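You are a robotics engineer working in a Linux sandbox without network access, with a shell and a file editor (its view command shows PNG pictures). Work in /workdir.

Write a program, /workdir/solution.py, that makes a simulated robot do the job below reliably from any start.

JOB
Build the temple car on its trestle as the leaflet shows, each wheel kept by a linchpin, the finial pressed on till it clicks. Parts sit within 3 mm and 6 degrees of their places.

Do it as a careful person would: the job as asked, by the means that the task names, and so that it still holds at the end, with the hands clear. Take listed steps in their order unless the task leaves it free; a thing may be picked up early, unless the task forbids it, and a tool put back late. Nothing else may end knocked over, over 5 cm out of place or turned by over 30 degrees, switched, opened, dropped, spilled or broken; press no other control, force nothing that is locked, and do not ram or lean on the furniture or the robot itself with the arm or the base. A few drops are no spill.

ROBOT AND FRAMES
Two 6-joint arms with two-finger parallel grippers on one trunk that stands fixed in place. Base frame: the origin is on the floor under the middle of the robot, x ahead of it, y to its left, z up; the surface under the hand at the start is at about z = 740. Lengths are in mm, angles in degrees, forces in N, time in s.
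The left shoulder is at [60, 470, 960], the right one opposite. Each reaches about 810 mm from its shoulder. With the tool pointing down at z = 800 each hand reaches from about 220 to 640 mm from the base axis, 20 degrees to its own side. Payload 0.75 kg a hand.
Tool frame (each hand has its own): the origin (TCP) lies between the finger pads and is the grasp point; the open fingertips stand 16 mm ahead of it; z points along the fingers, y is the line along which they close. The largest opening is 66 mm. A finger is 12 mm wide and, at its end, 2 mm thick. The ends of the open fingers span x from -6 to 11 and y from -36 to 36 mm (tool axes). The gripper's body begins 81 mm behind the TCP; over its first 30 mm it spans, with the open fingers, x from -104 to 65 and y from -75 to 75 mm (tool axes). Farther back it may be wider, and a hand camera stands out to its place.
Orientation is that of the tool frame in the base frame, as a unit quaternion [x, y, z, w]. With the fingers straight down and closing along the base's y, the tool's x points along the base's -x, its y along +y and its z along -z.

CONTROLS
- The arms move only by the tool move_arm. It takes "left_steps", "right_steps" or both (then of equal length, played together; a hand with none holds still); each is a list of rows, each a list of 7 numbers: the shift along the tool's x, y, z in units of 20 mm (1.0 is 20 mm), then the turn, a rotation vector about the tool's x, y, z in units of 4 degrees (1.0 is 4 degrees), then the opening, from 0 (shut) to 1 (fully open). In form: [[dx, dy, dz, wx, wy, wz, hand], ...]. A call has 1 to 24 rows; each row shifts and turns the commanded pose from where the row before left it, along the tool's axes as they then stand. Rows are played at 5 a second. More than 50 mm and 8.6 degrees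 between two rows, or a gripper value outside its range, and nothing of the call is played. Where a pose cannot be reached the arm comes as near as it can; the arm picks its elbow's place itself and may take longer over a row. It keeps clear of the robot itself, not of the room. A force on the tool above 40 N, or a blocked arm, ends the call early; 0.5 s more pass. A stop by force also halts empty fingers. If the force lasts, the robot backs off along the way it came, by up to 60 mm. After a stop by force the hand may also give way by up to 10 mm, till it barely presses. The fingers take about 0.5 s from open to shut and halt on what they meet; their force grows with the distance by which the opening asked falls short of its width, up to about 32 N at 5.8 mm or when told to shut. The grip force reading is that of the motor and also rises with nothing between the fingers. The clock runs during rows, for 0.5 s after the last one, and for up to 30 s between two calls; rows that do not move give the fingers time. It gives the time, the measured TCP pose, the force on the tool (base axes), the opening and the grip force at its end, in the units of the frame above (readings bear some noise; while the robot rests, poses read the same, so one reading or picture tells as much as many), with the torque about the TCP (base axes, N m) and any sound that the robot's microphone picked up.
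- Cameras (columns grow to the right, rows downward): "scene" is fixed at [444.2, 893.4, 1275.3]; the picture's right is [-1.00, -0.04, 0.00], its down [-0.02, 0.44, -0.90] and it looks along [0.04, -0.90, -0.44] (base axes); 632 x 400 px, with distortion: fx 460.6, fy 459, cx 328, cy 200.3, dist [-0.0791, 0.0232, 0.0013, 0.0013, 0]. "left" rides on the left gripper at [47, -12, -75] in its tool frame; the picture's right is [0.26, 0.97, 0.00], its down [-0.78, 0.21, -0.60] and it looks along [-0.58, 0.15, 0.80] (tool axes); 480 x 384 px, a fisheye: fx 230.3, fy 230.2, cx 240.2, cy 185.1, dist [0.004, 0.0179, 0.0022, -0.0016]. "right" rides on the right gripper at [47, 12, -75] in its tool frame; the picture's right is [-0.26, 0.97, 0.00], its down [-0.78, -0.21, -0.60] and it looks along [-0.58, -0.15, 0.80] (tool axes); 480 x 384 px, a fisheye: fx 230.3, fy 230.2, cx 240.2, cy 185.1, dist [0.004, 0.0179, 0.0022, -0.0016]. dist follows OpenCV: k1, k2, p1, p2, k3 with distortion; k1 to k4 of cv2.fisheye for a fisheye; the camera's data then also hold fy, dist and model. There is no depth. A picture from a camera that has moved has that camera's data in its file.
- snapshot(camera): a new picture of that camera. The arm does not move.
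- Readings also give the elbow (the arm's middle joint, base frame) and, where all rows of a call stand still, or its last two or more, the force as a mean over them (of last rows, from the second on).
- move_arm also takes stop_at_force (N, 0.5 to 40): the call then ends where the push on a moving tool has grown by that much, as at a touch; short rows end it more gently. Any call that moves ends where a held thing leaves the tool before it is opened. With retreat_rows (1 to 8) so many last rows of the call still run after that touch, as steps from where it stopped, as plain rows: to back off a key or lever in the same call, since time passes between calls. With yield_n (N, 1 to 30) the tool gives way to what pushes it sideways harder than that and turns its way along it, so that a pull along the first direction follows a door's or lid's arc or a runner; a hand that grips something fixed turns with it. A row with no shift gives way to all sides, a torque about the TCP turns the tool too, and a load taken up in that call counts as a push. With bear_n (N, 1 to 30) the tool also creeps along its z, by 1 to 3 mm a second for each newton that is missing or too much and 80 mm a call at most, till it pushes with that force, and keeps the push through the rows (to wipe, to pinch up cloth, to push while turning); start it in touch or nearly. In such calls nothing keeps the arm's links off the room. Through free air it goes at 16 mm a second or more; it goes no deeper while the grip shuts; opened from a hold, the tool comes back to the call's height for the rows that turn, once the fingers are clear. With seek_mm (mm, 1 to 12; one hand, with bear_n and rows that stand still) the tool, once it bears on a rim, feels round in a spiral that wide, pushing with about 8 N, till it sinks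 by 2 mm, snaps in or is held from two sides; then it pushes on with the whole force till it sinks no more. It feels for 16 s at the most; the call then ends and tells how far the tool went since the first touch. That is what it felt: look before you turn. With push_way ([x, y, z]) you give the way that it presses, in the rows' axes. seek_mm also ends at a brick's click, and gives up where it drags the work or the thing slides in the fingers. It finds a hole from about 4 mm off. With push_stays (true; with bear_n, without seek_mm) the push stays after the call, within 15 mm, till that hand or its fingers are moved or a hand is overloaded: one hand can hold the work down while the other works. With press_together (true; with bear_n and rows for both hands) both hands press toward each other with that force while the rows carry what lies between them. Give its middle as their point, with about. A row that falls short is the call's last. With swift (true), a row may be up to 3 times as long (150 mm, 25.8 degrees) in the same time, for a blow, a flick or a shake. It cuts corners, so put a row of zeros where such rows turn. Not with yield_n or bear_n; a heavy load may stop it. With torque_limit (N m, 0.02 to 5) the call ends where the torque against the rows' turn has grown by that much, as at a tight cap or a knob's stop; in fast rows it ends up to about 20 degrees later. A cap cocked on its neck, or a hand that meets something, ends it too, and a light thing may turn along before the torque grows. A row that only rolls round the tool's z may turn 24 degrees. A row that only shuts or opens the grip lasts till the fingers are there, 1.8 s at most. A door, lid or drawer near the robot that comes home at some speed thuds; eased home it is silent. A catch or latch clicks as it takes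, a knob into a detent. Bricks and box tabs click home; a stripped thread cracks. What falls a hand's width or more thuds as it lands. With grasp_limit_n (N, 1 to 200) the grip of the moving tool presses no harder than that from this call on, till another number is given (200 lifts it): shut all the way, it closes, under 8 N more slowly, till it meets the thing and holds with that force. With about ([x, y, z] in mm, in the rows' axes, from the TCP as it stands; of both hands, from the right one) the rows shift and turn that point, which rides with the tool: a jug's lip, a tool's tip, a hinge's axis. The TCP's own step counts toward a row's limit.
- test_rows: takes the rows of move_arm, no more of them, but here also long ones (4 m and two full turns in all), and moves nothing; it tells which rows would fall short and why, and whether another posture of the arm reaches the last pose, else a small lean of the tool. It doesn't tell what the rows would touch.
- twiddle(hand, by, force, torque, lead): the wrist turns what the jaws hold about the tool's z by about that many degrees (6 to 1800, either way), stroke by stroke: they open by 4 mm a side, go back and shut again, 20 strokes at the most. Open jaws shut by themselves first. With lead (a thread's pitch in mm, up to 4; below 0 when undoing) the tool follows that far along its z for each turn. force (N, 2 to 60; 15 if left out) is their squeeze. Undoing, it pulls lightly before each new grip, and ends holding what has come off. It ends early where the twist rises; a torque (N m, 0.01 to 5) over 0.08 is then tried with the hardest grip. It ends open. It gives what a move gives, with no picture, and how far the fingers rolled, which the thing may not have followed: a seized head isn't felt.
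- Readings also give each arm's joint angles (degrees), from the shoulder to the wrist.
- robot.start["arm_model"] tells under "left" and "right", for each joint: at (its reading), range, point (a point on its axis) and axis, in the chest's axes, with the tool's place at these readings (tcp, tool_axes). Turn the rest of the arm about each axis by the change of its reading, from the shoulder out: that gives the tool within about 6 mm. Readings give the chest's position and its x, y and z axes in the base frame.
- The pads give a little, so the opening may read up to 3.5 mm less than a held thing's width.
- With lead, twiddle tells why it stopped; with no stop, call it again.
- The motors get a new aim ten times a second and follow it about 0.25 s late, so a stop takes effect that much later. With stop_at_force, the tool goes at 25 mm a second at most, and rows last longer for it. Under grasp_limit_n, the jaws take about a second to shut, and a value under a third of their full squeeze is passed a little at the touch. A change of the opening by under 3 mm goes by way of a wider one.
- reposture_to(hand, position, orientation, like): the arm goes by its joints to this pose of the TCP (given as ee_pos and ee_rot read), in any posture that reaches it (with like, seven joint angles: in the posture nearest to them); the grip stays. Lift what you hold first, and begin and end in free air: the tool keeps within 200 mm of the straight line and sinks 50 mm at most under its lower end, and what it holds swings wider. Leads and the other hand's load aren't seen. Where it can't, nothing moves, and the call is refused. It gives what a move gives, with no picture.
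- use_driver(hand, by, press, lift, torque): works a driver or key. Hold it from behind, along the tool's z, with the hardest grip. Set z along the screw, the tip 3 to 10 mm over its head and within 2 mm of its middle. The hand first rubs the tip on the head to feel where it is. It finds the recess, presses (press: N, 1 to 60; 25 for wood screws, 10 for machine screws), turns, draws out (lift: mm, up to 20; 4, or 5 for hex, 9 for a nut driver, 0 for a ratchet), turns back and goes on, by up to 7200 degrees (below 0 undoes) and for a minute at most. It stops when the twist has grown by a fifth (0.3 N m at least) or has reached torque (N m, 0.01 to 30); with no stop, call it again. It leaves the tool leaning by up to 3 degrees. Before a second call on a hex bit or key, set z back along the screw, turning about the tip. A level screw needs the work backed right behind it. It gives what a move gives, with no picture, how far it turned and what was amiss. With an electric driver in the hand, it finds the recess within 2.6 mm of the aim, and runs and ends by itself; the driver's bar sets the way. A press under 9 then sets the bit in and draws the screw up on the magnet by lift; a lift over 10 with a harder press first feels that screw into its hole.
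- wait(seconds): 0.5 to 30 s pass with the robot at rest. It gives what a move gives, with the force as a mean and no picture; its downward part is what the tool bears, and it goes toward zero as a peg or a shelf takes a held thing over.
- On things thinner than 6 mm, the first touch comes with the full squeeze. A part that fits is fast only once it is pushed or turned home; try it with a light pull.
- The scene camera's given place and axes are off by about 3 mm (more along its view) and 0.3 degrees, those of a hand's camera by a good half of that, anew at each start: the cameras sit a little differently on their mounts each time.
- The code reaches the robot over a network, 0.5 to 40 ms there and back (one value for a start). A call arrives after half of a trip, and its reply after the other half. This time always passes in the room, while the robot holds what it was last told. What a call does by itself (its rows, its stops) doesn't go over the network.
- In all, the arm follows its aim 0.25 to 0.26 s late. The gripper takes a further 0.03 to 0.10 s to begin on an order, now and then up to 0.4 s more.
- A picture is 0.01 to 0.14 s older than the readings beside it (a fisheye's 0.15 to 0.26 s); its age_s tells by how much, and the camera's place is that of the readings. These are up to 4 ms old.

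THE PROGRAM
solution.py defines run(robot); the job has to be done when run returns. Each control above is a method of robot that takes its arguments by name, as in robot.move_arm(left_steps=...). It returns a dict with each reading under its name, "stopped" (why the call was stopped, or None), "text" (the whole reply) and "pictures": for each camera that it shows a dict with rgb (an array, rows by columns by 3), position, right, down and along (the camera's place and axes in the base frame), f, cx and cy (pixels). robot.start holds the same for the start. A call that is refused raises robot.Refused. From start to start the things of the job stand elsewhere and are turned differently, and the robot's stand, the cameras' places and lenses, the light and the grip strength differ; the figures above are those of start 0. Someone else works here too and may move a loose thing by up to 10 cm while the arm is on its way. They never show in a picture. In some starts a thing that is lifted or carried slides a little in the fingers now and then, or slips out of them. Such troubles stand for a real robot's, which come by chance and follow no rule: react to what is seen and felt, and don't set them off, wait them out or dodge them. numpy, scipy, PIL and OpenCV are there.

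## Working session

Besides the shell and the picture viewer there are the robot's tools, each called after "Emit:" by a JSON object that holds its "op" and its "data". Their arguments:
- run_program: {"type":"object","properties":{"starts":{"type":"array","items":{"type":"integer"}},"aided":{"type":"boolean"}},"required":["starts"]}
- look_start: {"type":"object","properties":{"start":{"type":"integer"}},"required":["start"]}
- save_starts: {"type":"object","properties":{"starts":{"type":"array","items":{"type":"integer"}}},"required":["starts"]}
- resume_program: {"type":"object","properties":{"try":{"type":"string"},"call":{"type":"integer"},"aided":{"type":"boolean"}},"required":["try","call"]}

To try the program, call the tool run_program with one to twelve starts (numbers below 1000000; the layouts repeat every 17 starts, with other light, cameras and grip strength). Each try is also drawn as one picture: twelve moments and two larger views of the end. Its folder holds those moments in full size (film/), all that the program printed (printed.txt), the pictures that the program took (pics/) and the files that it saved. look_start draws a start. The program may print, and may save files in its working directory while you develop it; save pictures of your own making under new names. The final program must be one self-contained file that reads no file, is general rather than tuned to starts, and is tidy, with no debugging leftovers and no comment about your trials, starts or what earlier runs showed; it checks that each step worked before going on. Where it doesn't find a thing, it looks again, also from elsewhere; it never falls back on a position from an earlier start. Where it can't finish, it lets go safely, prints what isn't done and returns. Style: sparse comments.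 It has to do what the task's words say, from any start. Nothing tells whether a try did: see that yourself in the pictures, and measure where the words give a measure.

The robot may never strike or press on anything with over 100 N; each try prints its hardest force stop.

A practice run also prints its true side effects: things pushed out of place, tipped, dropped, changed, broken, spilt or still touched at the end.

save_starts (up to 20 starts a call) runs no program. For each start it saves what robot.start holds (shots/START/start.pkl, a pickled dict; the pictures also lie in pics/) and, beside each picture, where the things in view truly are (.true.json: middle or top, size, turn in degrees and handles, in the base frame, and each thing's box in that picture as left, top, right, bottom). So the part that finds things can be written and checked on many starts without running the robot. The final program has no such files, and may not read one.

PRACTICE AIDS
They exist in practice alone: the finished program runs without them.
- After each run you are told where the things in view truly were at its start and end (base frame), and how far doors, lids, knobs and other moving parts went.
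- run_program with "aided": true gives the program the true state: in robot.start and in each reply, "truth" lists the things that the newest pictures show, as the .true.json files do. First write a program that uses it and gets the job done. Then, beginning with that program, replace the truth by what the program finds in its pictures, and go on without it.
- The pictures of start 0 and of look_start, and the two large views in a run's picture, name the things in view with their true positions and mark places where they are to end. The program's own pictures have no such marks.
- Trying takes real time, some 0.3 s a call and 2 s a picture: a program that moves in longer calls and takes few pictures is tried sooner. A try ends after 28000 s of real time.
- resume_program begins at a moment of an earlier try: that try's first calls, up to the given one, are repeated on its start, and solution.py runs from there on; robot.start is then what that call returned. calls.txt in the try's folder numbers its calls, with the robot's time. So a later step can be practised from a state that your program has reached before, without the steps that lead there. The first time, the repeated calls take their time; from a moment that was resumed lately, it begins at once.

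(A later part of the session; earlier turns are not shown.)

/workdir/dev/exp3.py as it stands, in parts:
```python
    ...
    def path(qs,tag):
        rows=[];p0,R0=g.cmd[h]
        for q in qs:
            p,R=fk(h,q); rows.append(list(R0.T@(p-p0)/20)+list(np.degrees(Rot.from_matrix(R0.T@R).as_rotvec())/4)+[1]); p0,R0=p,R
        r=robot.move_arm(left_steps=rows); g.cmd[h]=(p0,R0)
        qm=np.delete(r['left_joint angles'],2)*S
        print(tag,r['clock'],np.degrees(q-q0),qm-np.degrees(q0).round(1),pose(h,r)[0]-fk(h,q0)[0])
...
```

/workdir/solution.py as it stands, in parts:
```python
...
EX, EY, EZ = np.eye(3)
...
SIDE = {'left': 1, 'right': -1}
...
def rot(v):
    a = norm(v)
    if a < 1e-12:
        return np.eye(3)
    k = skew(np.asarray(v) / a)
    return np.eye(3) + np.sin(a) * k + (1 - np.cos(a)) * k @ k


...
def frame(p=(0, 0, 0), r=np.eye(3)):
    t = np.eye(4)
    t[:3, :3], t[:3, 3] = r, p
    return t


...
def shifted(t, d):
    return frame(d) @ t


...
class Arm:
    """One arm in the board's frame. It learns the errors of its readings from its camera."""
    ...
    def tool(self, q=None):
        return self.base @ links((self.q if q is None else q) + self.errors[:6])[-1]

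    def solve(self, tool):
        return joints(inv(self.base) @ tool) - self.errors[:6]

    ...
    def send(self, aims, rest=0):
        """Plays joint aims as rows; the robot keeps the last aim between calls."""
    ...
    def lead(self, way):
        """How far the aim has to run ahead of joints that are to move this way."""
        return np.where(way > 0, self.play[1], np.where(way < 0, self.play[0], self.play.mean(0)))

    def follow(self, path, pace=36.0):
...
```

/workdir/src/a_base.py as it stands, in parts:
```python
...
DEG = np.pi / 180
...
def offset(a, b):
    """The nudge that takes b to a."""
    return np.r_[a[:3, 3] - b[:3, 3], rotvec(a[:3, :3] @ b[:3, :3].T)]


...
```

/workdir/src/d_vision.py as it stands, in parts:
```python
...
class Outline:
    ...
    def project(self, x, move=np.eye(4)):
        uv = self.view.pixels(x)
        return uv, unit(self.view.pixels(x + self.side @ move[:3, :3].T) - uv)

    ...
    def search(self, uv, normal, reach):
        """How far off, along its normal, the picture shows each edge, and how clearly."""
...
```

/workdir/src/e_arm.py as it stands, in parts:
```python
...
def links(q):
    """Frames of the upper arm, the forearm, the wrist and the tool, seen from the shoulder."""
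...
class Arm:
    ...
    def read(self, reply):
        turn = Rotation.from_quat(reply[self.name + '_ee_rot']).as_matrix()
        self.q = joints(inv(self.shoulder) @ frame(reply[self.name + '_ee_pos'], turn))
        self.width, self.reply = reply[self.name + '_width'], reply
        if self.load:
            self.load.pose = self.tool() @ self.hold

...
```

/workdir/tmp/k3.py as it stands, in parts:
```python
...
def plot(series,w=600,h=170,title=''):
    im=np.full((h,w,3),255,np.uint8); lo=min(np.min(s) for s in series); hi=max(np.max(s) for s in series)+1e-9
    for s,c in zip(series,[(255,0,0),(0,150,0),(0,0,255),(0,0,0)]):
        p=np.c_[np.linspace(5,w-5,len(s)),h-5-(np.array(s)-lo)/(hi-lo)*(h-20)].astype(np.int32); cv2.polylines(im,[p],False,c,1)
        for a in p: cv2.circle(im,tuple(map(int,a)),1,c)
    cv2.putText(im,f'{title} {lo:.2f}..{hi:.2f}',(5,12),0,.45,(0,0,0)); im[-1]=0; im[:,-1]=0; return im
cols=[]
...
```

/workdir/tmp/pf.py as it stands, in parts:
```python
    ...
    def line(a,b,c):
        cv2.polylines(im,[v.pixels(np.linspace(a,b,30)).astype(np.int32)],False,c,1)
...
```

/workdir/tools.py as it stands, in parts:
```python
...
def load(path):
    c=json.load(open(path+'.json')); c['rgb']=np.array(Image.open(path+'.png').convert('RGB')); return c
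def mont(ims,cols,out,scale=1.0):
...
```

Emit:
{"op": "run_program", "data": {"starts": [0], "aided": true}}

```text
start 0: the program ran to its end; ended at 203 s after 208 calls; force stops 0; side effects: none; picture: runs/009_start0/film.png
truly, at the start (base frame, mm): red wheel middle [379.0, 114.0, 786.0], turned 145.0 degrees; black linchpin middle [479.0, 208.0, 779.0], turned -90.0 degrees; red wheel middle [389.0, 263.0, 786.0], turned -90.0 degrees; black linchpin middle [479.0, 253.0, 779.0], turned -90.0 degrees; red wheel middle [342.0, 9.0, 786.0], turned 158.0 degrees; black linchpin middle [479.0, -112.0, 779.0], turned -90.0 degrees; red wheel middle [294.0, -151.0, 768.0], turned 167.0 degrees; black linchpin middle [479.0, -157.0, 779.0], turned -90.0 degrees; green pillar middle [569.0, 203.0, 806.0], turned -90.0 degrees; green pillar middle [569.0, 258.0, 806.0], turned -90.0 degrees; green pillar middle [569.0, -107.0, 806.0], turned -90.0 degrees; green pillar middle [569.0, -162.0, 806.0], turned -90.0 degrees; lotus seat middle [427.0, 190.0, 782.0], turned 53.0 degrees; car roof middle [384.0, 381.0, 803.0], turned -75.0 degrees; orange dome middle [302.0, -247.0, 761.0], turned 121.0 degrees; blue dome middle [518.0, -296.0, 766.0], turned -27.0 degrees
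truly, at the end (base frame, mm): red wheel middle [379.0, 114.0, 786.0], turned 145.0 degrees; black linchpin middle [479.0, 208.0, 779.0], turned -90.0 degrees; red wheel middle [389.0, 263.0, 786.0], turned -90.0 degrees; black linchpin middle [479.0, 253.0, 779.0], turned -90.0 degrees; red wheel middle [342.0, 9.0, 786.0], turned 158.0 degrees; black linchpin middle [479.0, -112.0, 779.0], turned -90.0 degrees; red wheel middle [294.0, -151.0, 768.0], turned 167.0 degrees; black linchpin middle [479.0, -157.0, 779.0], turned -90.0 degrees; green pillar middle [569.0, 203.0, 806.0], turned -90.0 degrees; green pillar middle [569.0, 258.0, 806.0], turned -90.0 degrees; green pillar middle [569.0, -107.0, 806.0], turned -90.0 degrees; green pillar middle [569.0, -162.0, 806.0], turned -90.0 degrees; lotus seat middle [427.0, 190.0, 782.0], turned 53.0 degrees; car roof middle [384.0, 381.0, 803.0], turned -75.0 degrees; orange dome middle [302.0, -247.0, 761.0], turned 121.0 degrees; blue dome middle [518.0, -296.0, 766.0], turned -27.0 degrees
```

```bash
cd /workdir && sed 's/ *$//' runs/009_start0/printed.txt; head -3 runs/009_start0/calls.txt
```

```text
clock: 1.6
left_ee_pos: [448.4, 250.3, 948.1]
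left_ee_rot: [0.254, 0.953, -0.044, 0.162]
left_force: [-0.7, -0.5, 3.3]
left_moment: [0.17, 0.18, -0.02]
left_width: 66.0
left_grip_force: 0.1
left_joint angles: [29.4, 8.2, 0.0, 103.6, 0.3, 48.9, -0.6]
left_elbow: [149.0, 419.9, 1248.0]
right_ee_pos: [266.3, -114.8, 1074.6]
right_ee_rot: [-0.001, 1.0, -0.003, -0.002]
right_force: [-1.7, -2.3, -2.9]
right_moment: [0.09, -0.09, -0.01]
right_width: 66.0
right_grip_force: 0.1
right_joint angles: [59.9, 10.7, 0.0, 73.5, 0.0, 96.4, 59.7]
right_elbow: [117.0, -370.9, 1244.0]
chest position: [0.1, 0.1, 959.9]
chest axes: [[1.0, 0.0, 0.0], [0.0, 1.0, 0.0], [0.0, 0.0, 1.0]]
[-0.6  2.  -0.4 -0.1  5.3 -2.1]
q [-32.7  18.4  92.7  -0.1  48.9   0.4] [32.7, 19.0, 0.0, 93.4, -0.1, 48.9, -0.1] arrive [ 2.7 -2.4  8.7]
(0, 0, -10) [8.7 7.4 5.3 3.1 0.8 0.6 0.1] 0.5
(1.5, 0, 0) [1.2 0.9 1.3 4.  2.2 0.8 0.8] 0.5
(0, -1, 0) [1.9 2.7 2.1 0.6 0.7 0.5 1. ] 1.0
(-1, 1, -2) [0.8 0.5 0.9 0.4 0.4 0.3 1.8] 1.1
(0, 0, 5) [2.5 2.  1.8 1.  0.9 0.3 0.4] 1.1
(0, 0, -5) [2.1 1.9 0.5 2.4 1.7 1.5 0.9] 1.2
(0, 0, -2)
[[ 0.4  0.8  0.2  0.3 -0.1  0.4  0.3 -0.6 -1.  -0.9]
 [-0.8  0.2  0.9  0.7  0.2 -0.1  0.   0.4  0.5  0.5]
 [ 1.1  1.8 -0.5 -0.4 -0.2 -0.4 -0.1  0.  -2.1 -1. ]]
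(0, 0, 3)
[[ 0.4 -0.8 -0.6  0.8  0.5  0.2 -0.3  0.1  0.3  0.2]
 [ 0.  -0.1  0.2  0.   0.6 -0.6  0.7 -0.1  0.   0.3]
 [-1.  -0.1 -1.   1.3 -0.6 -0.7  0.1 -0.1 -0.2 -0.5]]
(0, -2, 0)
[[ 2.   0.  -0.7 -0.7 -0.8  0.  -0.5  0.4  0.8 -0.9]
 [-0.8 -0.4 -0.5  0.2 -0.4  0.4  0.  -0.9  0.1 -0.1]
 [ 2.   0.3 -0.5  0.4  0.2  0.1 -0.4  0.   0.1  0.2]]
q [-24.6  33.7  76.8 -45.9  44.5  71.9] [24.6, 34.3, 0.0, 77.4, 45.6, 44.4, -71.9] arrive [ 1.9 -2.1  9.8]
(0, 0, -10) [7.2 8.  8.8 6.  3.  2.6 2.3] 0.3
(1.5, 0, 0) [0.6 1.1 1.2 0.5 0.5 0.1] 0.7
(0, -1, 0) [0.9 0.7 1.  1.5 3.9 1.7 1.2] 0.8
(-1, 1, -2) [2.5 0.7 0.2] 1.0
(0, 0, 5) [4.5 4.3 1.1 2.  2.  1.9 1.7] 0.5
(0, 0, -5) [0.7 2.8 2.9 0.8 0.4 0.3 0.5] 0.2
(0, 0, -2)
[[-1.  -0.1  0.2  0.5 -0.1 -0.2 -0.1  0.6 -0.5 -0.6]
 [ 0.1 -0.3  0.  -0.2  0.6 -0.4  0.   0.1  0.2  0.4]
 [-1.8  0.4  0.1 -0.2 -0.4  0.  -0.2  0.6 -0.4 -1.3]]
(0, 0, 3)
[[-0.8 -0.9 -0.1  0.1 -1.1 -0.3 -0.5  0.   0.1 -0.1]
 [ 0.3 -0.5  0.3  0.4  0.9  1.1  0.5  0.3  0.7  0.7]
 [-1.3 -2.  -1.8 -1.5 -3.7 -1.6 -1.   0.  -0.5 -0.2]]
(0, -2, 0)
[[-0.1  0.  -0.3 -1.2 -0.2  0.  -0.9  0.1 -0.7 -0.1]
 [-0.7  0.1  0.2 -0.1 -0.6  0.6  0.   0.9 -0.4  0.1]
 [ 1.6  1.4 -0.1  2.3  0.8  0.1 -1.8 -1.9 -0.4 -0.3]]
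q [-53.9  37.   64.9  34.7  43.9 -52. ] [53.9, 37.7, 0.0, 65.6, -34.7, 43.7, 52.0] arrive [ 1.3 -1.6 11.6]
(0, 0, -10) [ 2.4  3.3  5.1  2.4  3.3  7.5 15.7] 2.3
(1.5, 0, 0) [13.6  2.1  1.6  1.8  0.8  0.9  1.1] 0.7
(0, -1, 0) [1.7 4.2 3.1 3.3 0.7 0.3 0.7] 0.2
(-1, 1, -2) [0.3 0.2] 0.6
(0, 0, 5) [2.3 2.4 1.2 2.3 4.1 1.6 1.9] 0.3
(0, 0, -5) [3.2 1.2 0.9 0.7 0.2] 0.8
(0, 0, -2)
[[ 0.3 -0.4  0.  -0.2 -0.2 -0.2  0.8 -0.9 -0.4 -0.2]
 [-0.3 -0.8 -1.1 -0.4 -0.4 -0.4  0.5 -1.3  0.2  0.3]
 [ 2.6 -3.6 -0.5 -0.9  0.9  2.1 -0.9 -1.2 -0.4 -1.1]]
(0, 0, 3)
[[-0.2 -0.2  0.   0.1 -0.5 -0.4 -0.6 -0.9  1.   0.9]
 [ 0.4  0.3 -0.  -0.2  0.   2.1  1.6 -0.1 -0.3 -0.2]
 [-3.6 -5.  -5.1 -2.7 -4.8 -6.1 -4.3 -2.1 -0.7 -3.3]]
(0, -2, 0)
[[-0.9  0.5 -0.7 -0.9 -0.6 -0.8 -0.7  0.1 -0.5 -0.9]
 [-0.3 -0.7  2.2  1.7  1.3  1.   0.4  0.9  0.5 -0. ]
 [-1.6  2.7 -0.9 -2.1 -4.9 -2.7 -0.3 -0.5 -1.1 -2.3]]

1 1.6 s reposture_to
2 4.4 s move_arm
3 5.3 s move_arm
```

```bash
cd /workdir && cat > dev/env.py <<'E'
import sys,pickle,time,glob
sys.path.insert(0,'/workdir')
from tools import mont,zoom
for f in sorted(glob.glob('/workdir/src/*.py')): exec(compile(open(f).read(),f,'exec'))
np.set_printoptions(suppress=True,linewidth=200,precision=2)
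def plot(series,w=600,h=170,title='',lim=None):
    im=np.full((h,w,3),255,np.uint8); lo=min(np.nanmin(s) for s in series); hi=max(np.nanmax(s) for s in series)+1e-9
    if lim: lo,hi=lim
    y0=int(h-5-(0-lo)/(hi-lo)*(h-20)); cv2.line(im,(0,y0),(w,y0),(190,190,190))
    for s,c in zip(series,[(255,0,0),(0,150,0),(0,0,255),(0,0,0),(200,0,200)]):
        p=np.c_[np.linspace(5,w-5,len(s)),h-5-(np.array(s)-lo)/(hi-lo)*(h-20)].astype(np.int32); cv2.polylines(im,[p],False,c,1)
        for a in p: cv2.circle(im,tuple(map(int,a)),1,c)
    cv2.putText(im,f'{title} {lo:.2f}..{hi:.2f}',(5,12),0,.45,(0,0,0)); im[-1]=0; im[:,-1]=0; return im
def draw(view,outs,scale=2,flip=True):
    im=cv2.resize(view.raw,None,fx=scale,fy=scale,interpolation=cv2.INTER_CUBIC)
    for o in outs:
        uv,n=o.project(o.x); miss,cl=o.search(uv,n,1.5) if len(uv) else ([],[])
        for a,m,c in zip(uv,miss,cl):
            q=(a+.5)*scale-.5
            cv2.circle(im,(int(q[0]*8),int(q[1]*8)),6,(0,255,255) if c>0.3 and abs(m)<1 else (255,0,255),-1,cv2.LINE_AA,3)
    return np.ascontiguousarray(im[::-1,::-1]) if flip and view.fisheye else im
E
cat > tmp/k4.py <<'E'
exec(open('dev/env.py').read())
L=pickle.load(open('runs/009_start0/data.pkl','rb'))
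C=np.array([l[0] for l in L])/DEG; Q=np.array([l[1] for l in L])/DEG
mont([plot([C[:,i]-Q[:,i],np.clip(np.diff(Q[:,i],prepend=0),-1,1)],1800,170,f'J{i} lead red, move green') for i in range(6)],1,'tmp/a.png')
E
python tmp/k4.py
```

```text
(no output)
```

View /workdir/tmp/a.png

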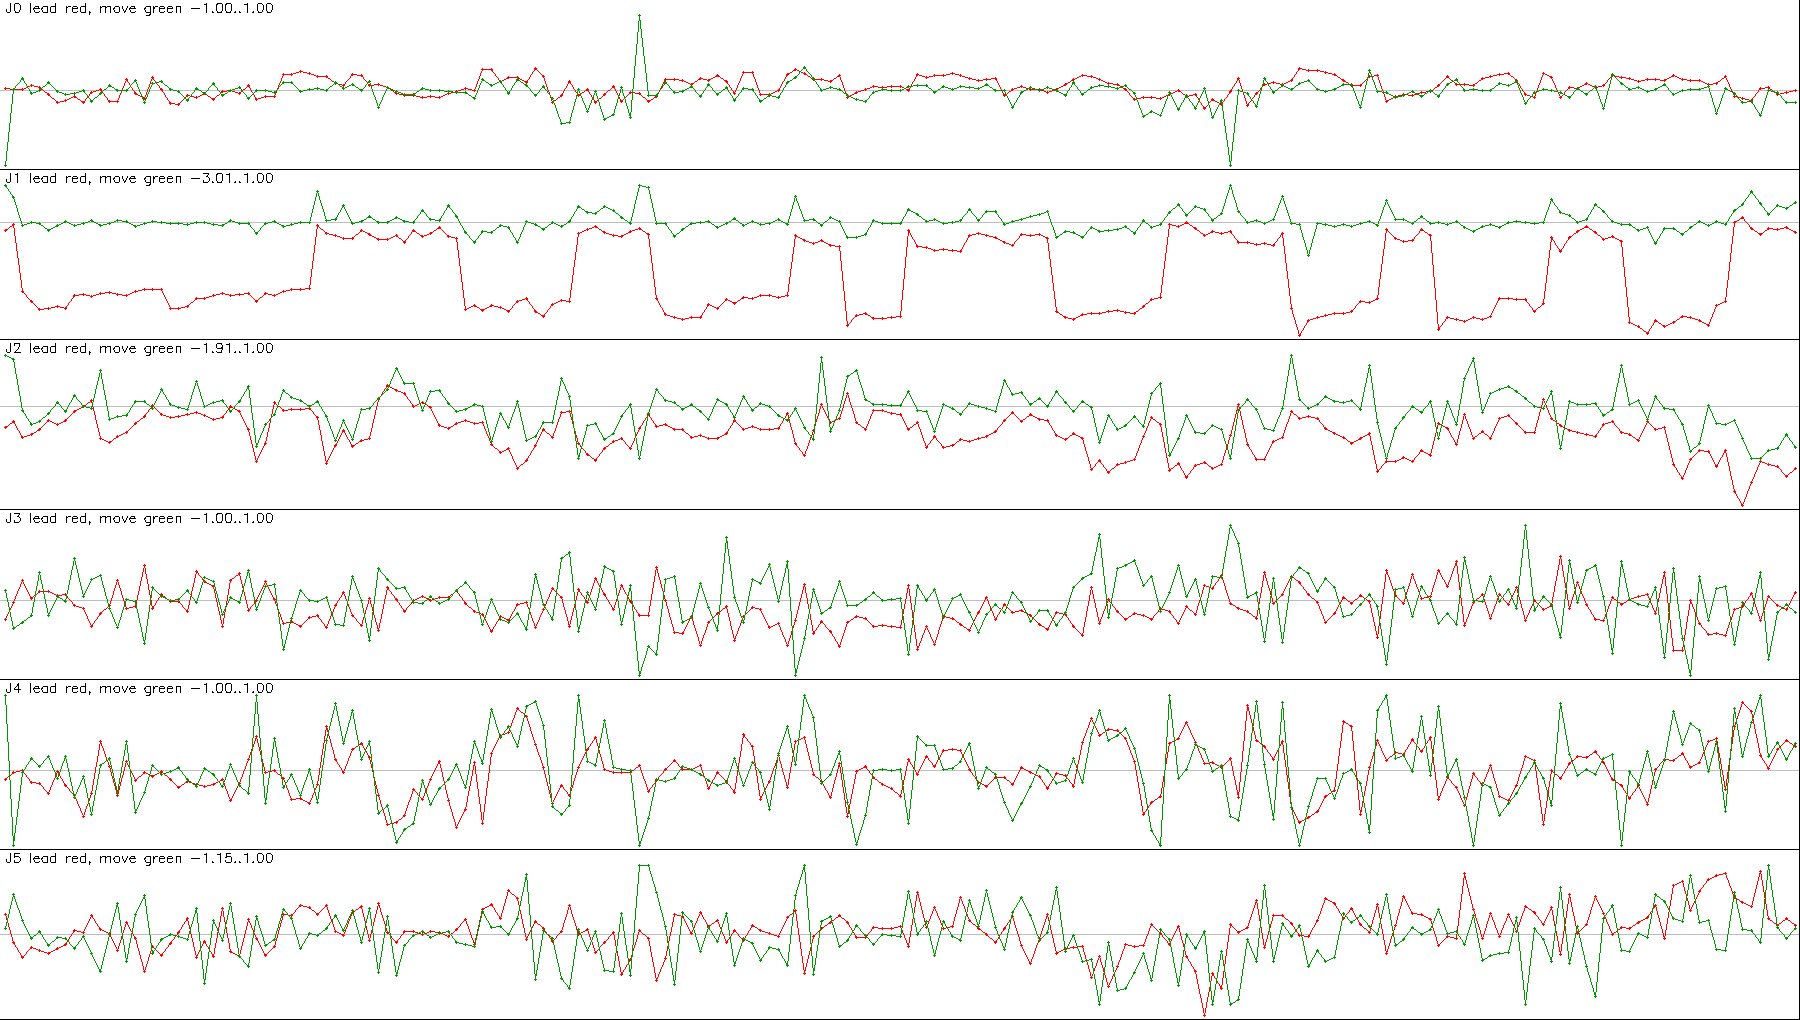

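```bash
cd /workdir && cat > dev/exp7.py <<'E'
import pickle
def run(robot):
    a=Arm(robot,'left'); log=[]
    def T(p,az,t): return frame(p,rot(EZ*az*DEG)@rot(EY*(180-t)*DEG))
    def go(aims,rest=0,tag=''):
        a.send(aims,rest); log.append((tag,a.aim,a.q,{k:v for k,v in a.reply.items() if k not in('pictures','truth')}))
    t=T((480,200,950),-33,20); q=a.solve(t)
    r=robot.reposture_to(hand='left',position=t[:3,3].tolist(),orientation=Rotation.from_matrix(t[:3,:3]).as_quat().tolist(),like=np.insert(q/DEG*[-1,1,1,-1,1,-1],2,0).tolist())
    a.read(r); a.aim=q
    mode=int(abs(robot.start['left_ee_pos'][0])*10)
    E=np.eye(6)*DEG
    # the same waist staircase twice
    for rep in range(2):
        go([q-E[0]],1,'w'); go([q],1,'w')
        for i in range(20): go([q+E[0]*.05*(i+1)],0,'w')
    for i in range(8): go([a.aim],0,'w')
    for i in range(12): go([a.aim+E[0]*1e-4],0,'w')
    # the same roll staircase twice
    q=a.aim
    for rep in range(2):
        go([q-3*E[5]],1,'r'); go([q],1,'r')
        for i in range(20): go([q+E[5]*.15*(i+1)],0,'r')
    # pitch about the TCP
    t=a.tool(a.aim)
    for i in list(range(1,16))+[15]*4+list(range(14,-1,-1)): go([a.solve(t@frame(r=rot(EY*.3*i*DEG)))],0,'p')
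    # straight translation along y
    for rep in range(2):
        go([a.solve(shifted(t,(-5,-8,0)))],1,'y'); go([a.solve(t)],1,'y')
        for i in range(20): go([a.solve(shifted(t,np.array((.54,.84,0))*.5*(i+1)))],0,'y')
    pickle.dump(log,open('data.pkl','wb')); print(' '*3000)
E
cat src/[a-e]*.py dev/exp7.py > solution.py
cat > tmp/k4.py <<'E'
exec(open('dev/env.py').read())
L=pickle.load(open('runs/010_start0/data.pkl','rb')); ims=[]
for tag,js in(('w',(0,1,2,3,4,5)),('r',(5,0,3)),('p',(1,2,4)),('y',(0,3,5))):
    C=np.array([l[1] for l in L if l[0]==tag])/DEG; Q=np.array([l[2] for l in L if l[0]==tag])/DEG
    Jr=np.array([np.delete(l[3]['left_joint angles'],2)*[-1,1,1,-1,1,-1] for l in L if l[0]==tag])
    for i in js: ims.append(plot([C[:,i]-Q[:,i],C[:,i]-Jr[:,i]],600,190,f'{tag} J{i} lead'))
mont(ims,3,'tmp/a.png')
E
```

```text
(no output)
```

Emit:
{"op": "run_program", "data": {"starts": [0], "aided": true}}

```text
start 0: the program ran to its end; ended at 144 s after 187 calls; force stops 0; side effects: none; picture: runs/010_start0/film.png
truly, at the start (base frame, mm): red wheel middle [379.0, 114.0, 786.0], turned 145.0 degrees; black linchpin middle [479.0, 208.0, 779.0], turned -90.0 degrees; red wheel middle [389.0, 263.0, 786.0], turned -90.0 degrees; black linchpin middle [479.0, 253.0, 779.0], turned -90.0 degrees; red wheel middle [342.0, 9.0, 786.0], turned 158.0 degrees; black linchpin middle [479.0, -112.0, 779.0], turned -90.0 degrees; red wheel middle [294.0, -151.0, 768.0], turned 167.0 degrees; black linchpin middle [479.0, -157.0, 779.0], turned -90.0 degrees; green pillar middle [569.0, 203.0, 806.0], turned -90.0 degrees; green pillar middle [569.0, 258.0, 806.0], turned -90.0 degrees; green pillar middle [569.0, -107.0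, 806.0], turned -90.0 degrees; green pillar middle [569.0, -162.0, 806.0], turned -90.0 degrees; lotus seat middle [427.0, 190.0, 782.0], turned 53.0 degrees; car roof middle [384.0, 381.0, 803.0], turned -75.0 degrees; orange dome middle [302.0, -247.0, 761.0], turned 121.0 degrees; blue dome middle [518.0, -296.0, 766.0], turned -27.0 degrees
truly, at the end (base frame, mm): red wheel middle [379.0, 114.0, 786.0], turned 145.0 degrees; black linchpin middle [479.0, 208.0, 779.0], turned -90.0 degrees; red wheel middle [389.0, 263.0, 786.0], turned -90.0 degrees; black linchpin middle [479.0, 253.0, 779.0], turned -90.0 degrees; red wheel middle [342.0, 9.0, 786.0], turned 158.0 degrees; black linchpin middle [479.0, -112.0, 779.0], turned -90.0 degrees; red wheel middle [294.0, -151.0, 768.0], turned 167.0 degrees; black linchpin middle [479.0, -157.0, 779.0], turned -90.0 degrees; green pillar middle [569.0, 203.0, 806.0], turned -90.0 degrees; green pillar middle [569.0, 258.0, 806.0], turned -90.0 degrees; green pillar middle [569.0, -107.0, 806.0], turned -90.0 degrees; green pillar middle [569.0, -162.0, 806.0], turned -90.0 degrees; lotus seat middle [427.0, 190.0, 782.0], turned 53.0 degrees; car roof middle [384.0, 381.0, 803.0], turned -75.0 degrees; orange dome middle [302.0, -247.0, 761.0], turned 121.0 degrees; blue dome middle [518.0, -296.0, 766.0], turned -27.0 degrees
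```

```bash
cd /workdir && python tmp/k4.py
```

```text
(no output)
```

View /workdir/tmp/a.png

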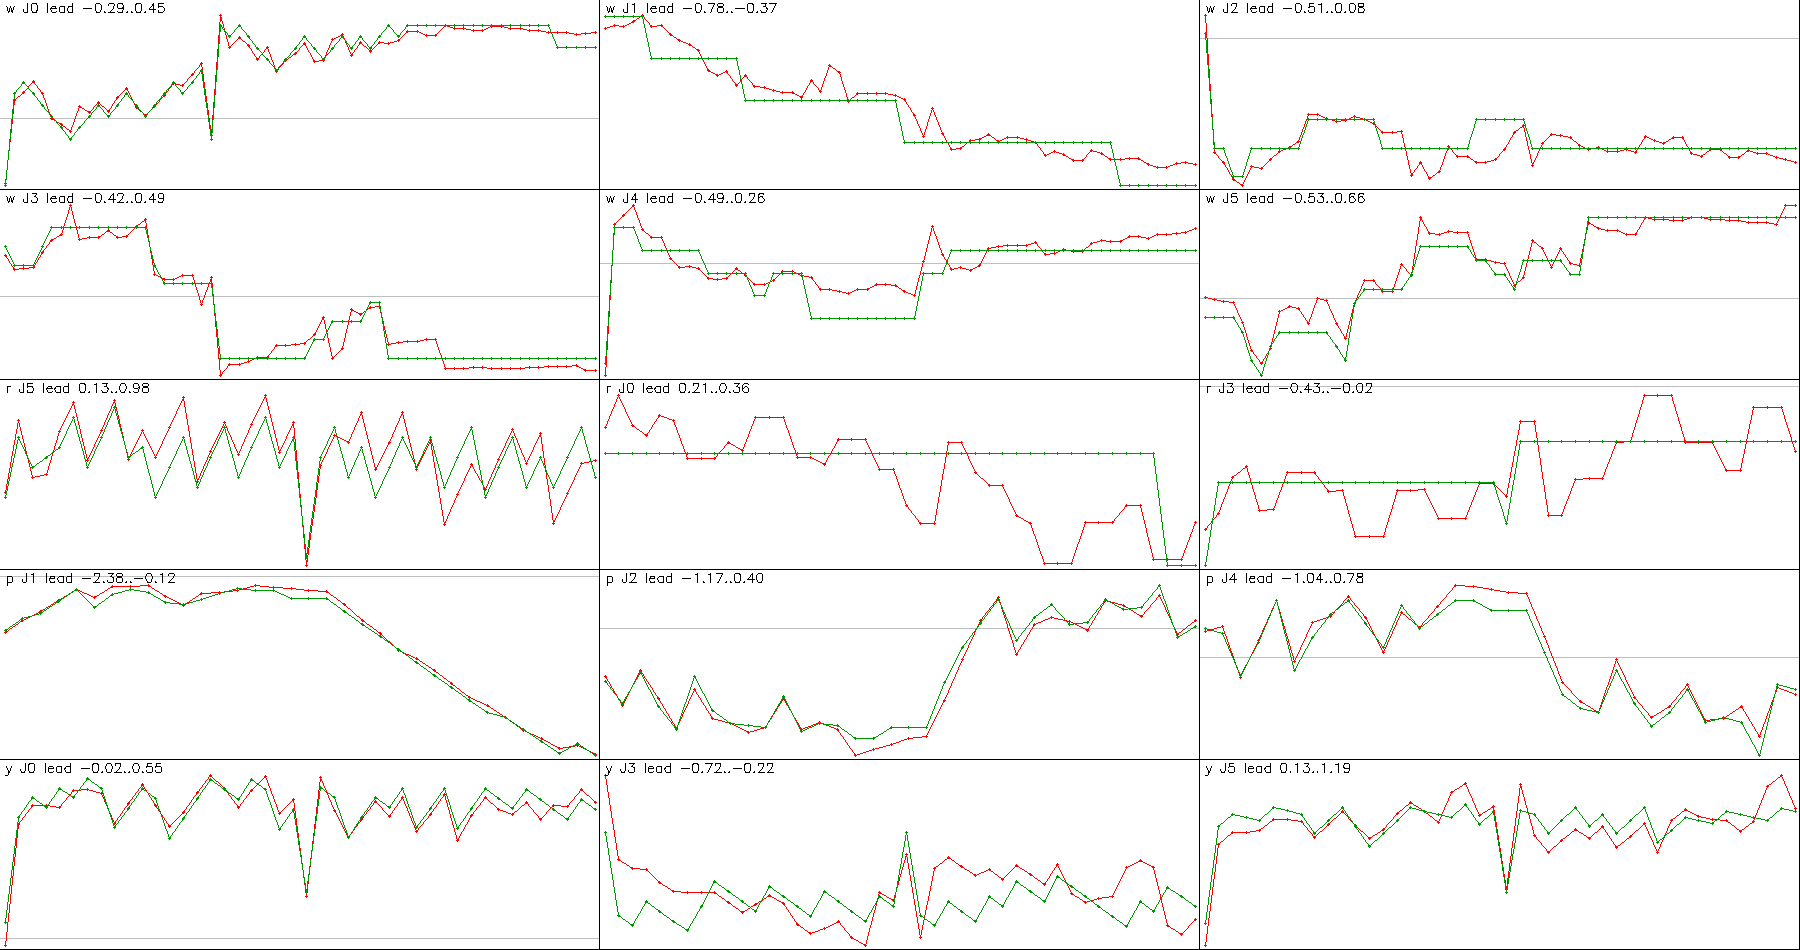

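```bash
cd /workdir && cat > tmp/k5.py <<'E'
exec(open('dev/env.py').read())
L=pickle.load(open('runs/010_start0/data.pkl','rb')); ims=[]; A=rot(EZ*-33*DEG)
for tag in'wpy':
    C=links(np.array([l[1] for l in L if l[0]==tag]))[-1]; Q=links(np.array([l[2] for l in L if l[0]==tag]))[-1]
    E=np.array([offset(q,c) for q,c in zip(Q,C)]); D=np.diff(Q[:,:3,3],axis=0)@A
    ims+=[plot((E[:,:3]@A).T,600,250,tag+' pos err (rad,tan,z)'),plot((E[:,3:]@A).T/DEG,600,250,tag+' rot err'),plot(np.clip(D.T,-1.5,2),600,250,'step')]
L=pickle.load(open('runs/009_start0/data.pkl','rb'))
mont(ims,3,'tmp/a.png')
E
python tmp/k5.py
```

```text
(no output)
```

View /workdir/tmp/a.png

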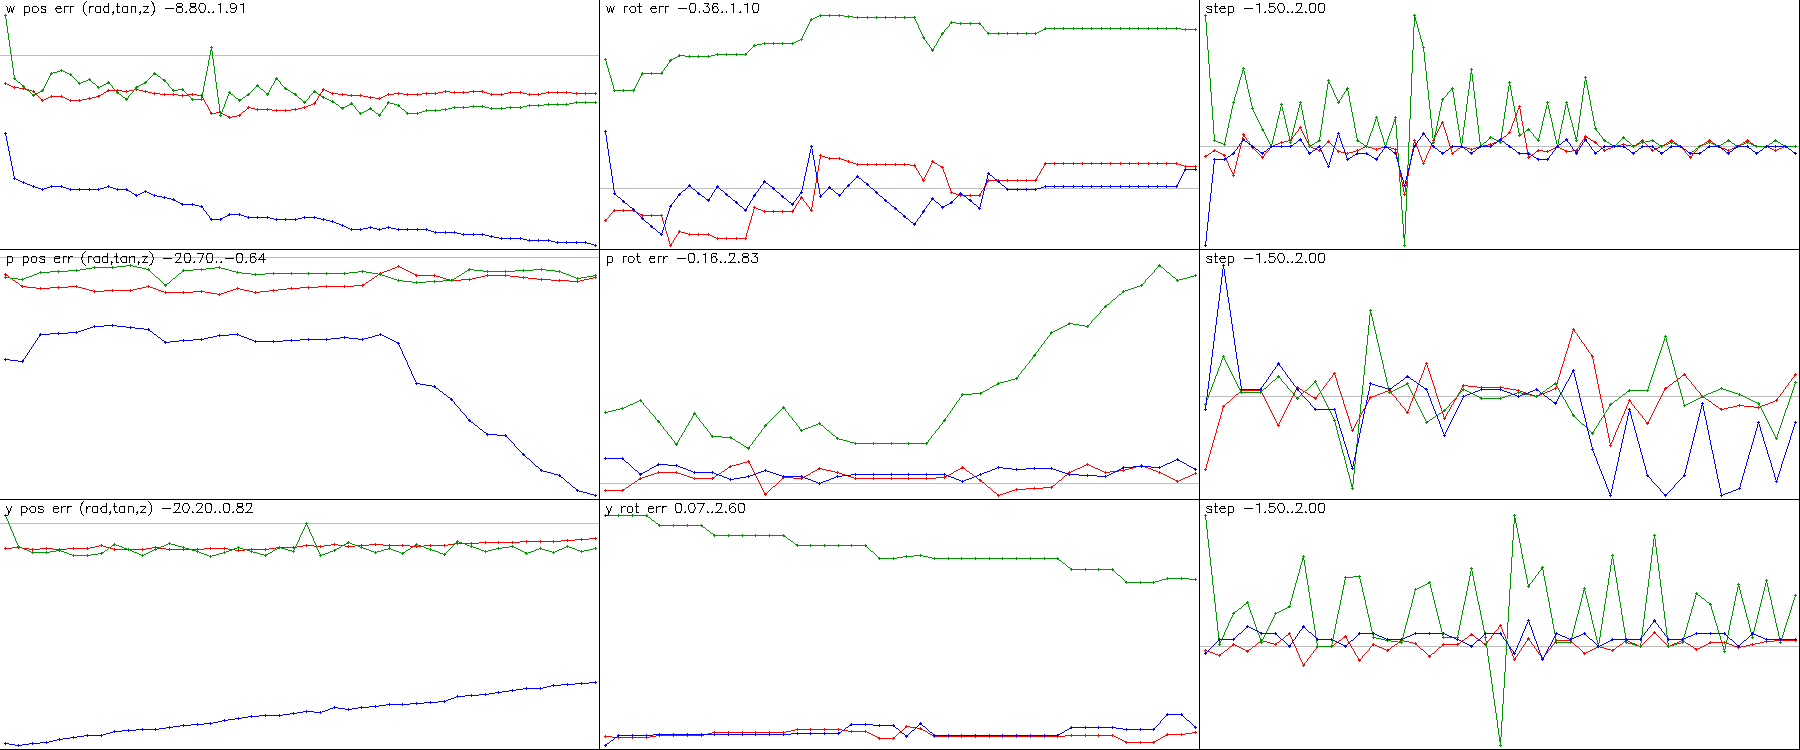

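```bash
cd /workdir && cat > dev/exp7.py <<'E'
import pickle
def run(robot):
    a=Arm(robot,'left'); log=[]; kw={}
    class R:
        start=robot.start
        def move_arm(s,**k): return robot.move_arm(**k,**kw)
    a.robot=R()
    def T(p,az,t): return frame(p,rot(EZ*az*DEG)@rot(EY*(180-t)*DEG))
    def note(tag): log.append((tag,a.aim,a.q,{k:v for k,v in a.reply.items() if k not in('pictures','truth')}))
    def go(aims,rest=0,tag=''):
        a.send(aims,rest); note(tag)
    def rep(t,tag=''):
        q=a.solve(t)
        a.read(robot.reposture_to(hand='left',position=t[:3,3].tolist(),orientation=Rotation.from_matrix(t[:3,:3]).as_quat().tolist(),like=np.insert(q/DEG*[-1,1,1,-1,1,-1],2,0).tolist())); a.aim=q; note(tag)
    t=T((480,200,950),-33,20); rep(t); q=a.aim
    E=np.eye(6)*DEG; u=np.array((.54,.84,0))
    for i in range(14):
        go([q-np.array([1,3,-3,2,2,2])*DEG],1); go([q],1,'a')
    def stairs(tag,d,n,pre=None):
        go([a.solve(shifted(t,-10*u))],1); go([a.solve(t)],1,tag)
        for i in range(n):
            p=a.solve(shifted(t,u*d*(i+1))); go(([p+pre] if pre is not None else [])+[p],0,tag)
    stairs('b',2,20); stairs('c',.3,20,-.7*E[1]); stairs('d',.3,20,2*E[5]); stairs('h',.15,30)
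    try:
        for i in range(16): rep(shifted(t,u*(6+.3*i)),'e')
        kw.update(stop_at_force=40); stairs('f',.3,16); kw.clear()
        kw.update(yield_n=30); stairs('g',.3,16); kw.clear()
    except Exception as e: print(e)
    pickle.dump(log,open('data.pkl','wb')); print(' '*3000)
E
cat src/[a-e]*.py dev/exp7.py > solution.py
cat > tmp/k5.py <<'E'
exec(open('dev/env.py').read())
L=pickle.load(open(sys.argv[1]+'/data.pkl','rb')); ims=[]; A=rot(EZ*-33*DEG)
for tag in sorted({l[0] for l in L}-{''}):
    C=links(np.array([l[1] for l in L if l[0]==tag]))[-1]; Q=links(np.array([l[2] for l in L if l[0]==tag]))[-1]
    E=np.array([offset(q,c) for q,c in zip(Q,C)]); E-=np.median(E,0)
    ims+=[plot((E[:,:3]@A).T,450,200,tag+' pos err (rad,tan,z)'),plot((E[:,3:]@A).T/DEG,450,200,tag+' rot err')]
mont(ims,4,'tmp/a.png')
E
```

```text
(no output)
```

Emit:
{"op": "run_program", "data": {"starts": [0], "aided": true}}

```text
start 0: the program ran to its end; ended at 152 s after 179 calls; force stops 0; side effects: none; picture: runs/011_start0/film.png
truly, at the start (base frame, mm): red wheel middle [379.0, 114.0, 786.0], turned 145.0 degrees; black linchpin middle [479.0, 208.0, 779.0], turned -90.0 degrees; red wheel middle [389.0, 263.0, 786.0], turned -90.0 degrees; black linchpin middle [479.0, 253.0, 779.0], turned -90.0 degrees; red wheel middle [342.0, 9.0, 786.0], turned 158.0 degrees; black linchpin middle [479.0, -112.0, 779.0], turned -90.0 degrees; red wheel middle [294.0, -151.0, 768.0], turned 167.0 degrees; black linchpin middle [479.0, -157.0, 779.0], turned -90.0 degrees; green pillar middle [569.0, 203.0, 806.0], turned -90.0 degrees; green pillar middle [569.0, 258.0, 806.0], turned -90.0 degrees; green pillar middle [569.0, -107.0, 806.0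], turned -90.0 degrees; green pillar middle [569.0, -162.0, 806.0], turned -90.0 degrees; lotus seat middle [427.0, 190.0, 782.0], turned 53.0 degrees; car roof middle [384.0, 381.0, 803.0], turned -75.0 degrees; orange dome middle [302.0, -247.0, 761.0], turned 121.0 degrees; blue dome middle [518.0, -296.0, 766.0], turned -27.0 degrees
truly, at the end (base frame, mm): red wheel middle [379.0, 114.0, 786.0], turned 145.0 degrees; black linchpin middle [479.0, 208.0, 779.0], turned -90.0 degrees; red wheel middle [389.0, 263.0, 786.0], turned -90.0 degrees; black linchpin middle [479.0, 253.0, 779.0], turned -90.0 degrees; red wheel middle [342.0, 9.0, 786.0], turned 158.0 degrees; black linchpin middle [479.0, -112.0, 779.0], turned -90.0 degrees; red wheel middle [294.0, -151.0, 768.0], turned 167.0 degrees; black linchpin middle [479.0, -157.0, 779.0], turned -90.0 degrees; green pillar middle [569.0, 203.0, 806.0], turned -90.0 degrees; green pillar middle [569.0, 258.0, 806.0], turned -90.0 degrees; green pillar middle [569.0, -107.0, 806.0], turned -90.0 degrees; green pillar middle [569.0, -162.0, 806.0], turned -90.0 degrees; lotus seat middle [427.0, 190.0, 782.0], turned 53.0 degrees; car roof middle [384.0, 381.0, 803.0], turned -75.0 degrees; orange dome middle [302.0, -247.0, 761.0], turned 121.0 degrees; blue dome middle [518.0, -296.0, 766.0], turned -27.0 degrees
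```

```bash
cd /workdir && python tmp/k5.py runs/011_start0; sed 's/ *$//' runs/011_start0/printed.txt
```

```text
(no output)
```

View /workdir/tmp/a.png

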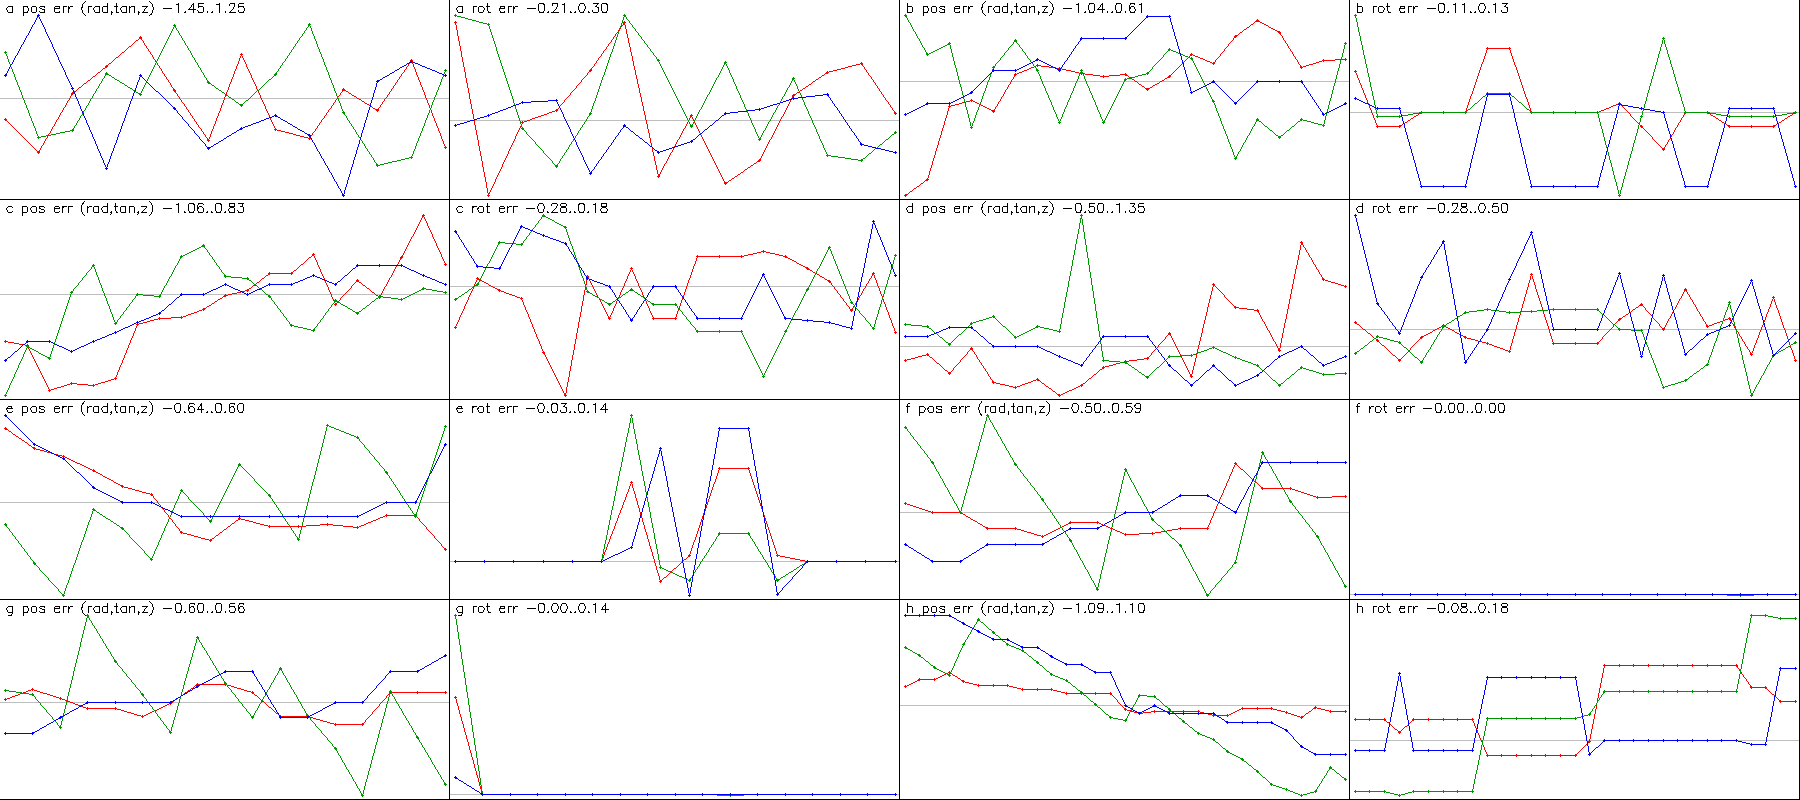

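```bash
cd /workdir
cat > dev/exp7.py <<'E'
import pickle
def run(robot):
    log=[]; rng=np.random.default_rng(1)
    def T(p,az,t): return frame(p,rot(EZ*az*DEG)@rot(EY*(180-t)*DEG))
    A={h:Arm(robot,h) for h in SIDE}
    def rep(a,t):
        q=a.solve(t)
        a.read(robot.reposture_to(hand=a.name,position=t[:3,3].tolist(),orientation=Rotation.from_matrix(t[:3,:3]).as_quat().tolist(),like=np.insert(q/DEG*([-1,1,1,-1,1,-1] if a.name=='left' else 1),2,0).tolist())); a.aim=q
    for h,s in SIDE.items(): rep(A[h],T((380,400*s,1050),0,0))
    for h,s in SIDE.items():
        a=A[h]
        for p,az,tl in(((380,400*s,950),0,0),((500,350*s,950),-50*s,35),((640,330*s,960),20*s,40),((640,200*s,980),-60*s,50),((600,50*s,1000),-40*s,45)):
            q=a.solve(T(p,az,tl)); a.follow([a.q,q])
            for i in range(6):
                d=rng.choice([-1,1],6) if i%2==0 else -d
                a.send([q-d*np.array([1,3,1.8,1.5,1.5,1.5])*DEG*k for k in(.5,1,1,1,.6,.3,.1,0)],1); log.append((h,q,a.q,d))
        rep(a,T((380,400*s,1050),0,0))
    pickle.dump(log,open('data.pkl','wb')); print(' '*3000)
E
cat src/[a-e]*.py dev/exp7.py > solution.py
cat > tmp/k6.py <<'E'
exec(open('dev/env.py').read())
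for f in sorted(glob.glob('runs/012*/data.pkl')):
    L=pickle.load(open(f,'rb'))
    for i in range(0,len(L),6):
        h,q=L[i][:2]; lead=np.array([(l[1]-l[2])/DEG for l in L[i:i+6]]); d=np.array([l[3] for l in L[i:i+6]])
        print(h[0],(q/DEG).astype(int),'mid',lead.mean(0),'half',(lead*d).mean(0))
E
```

```text
(no output)
```

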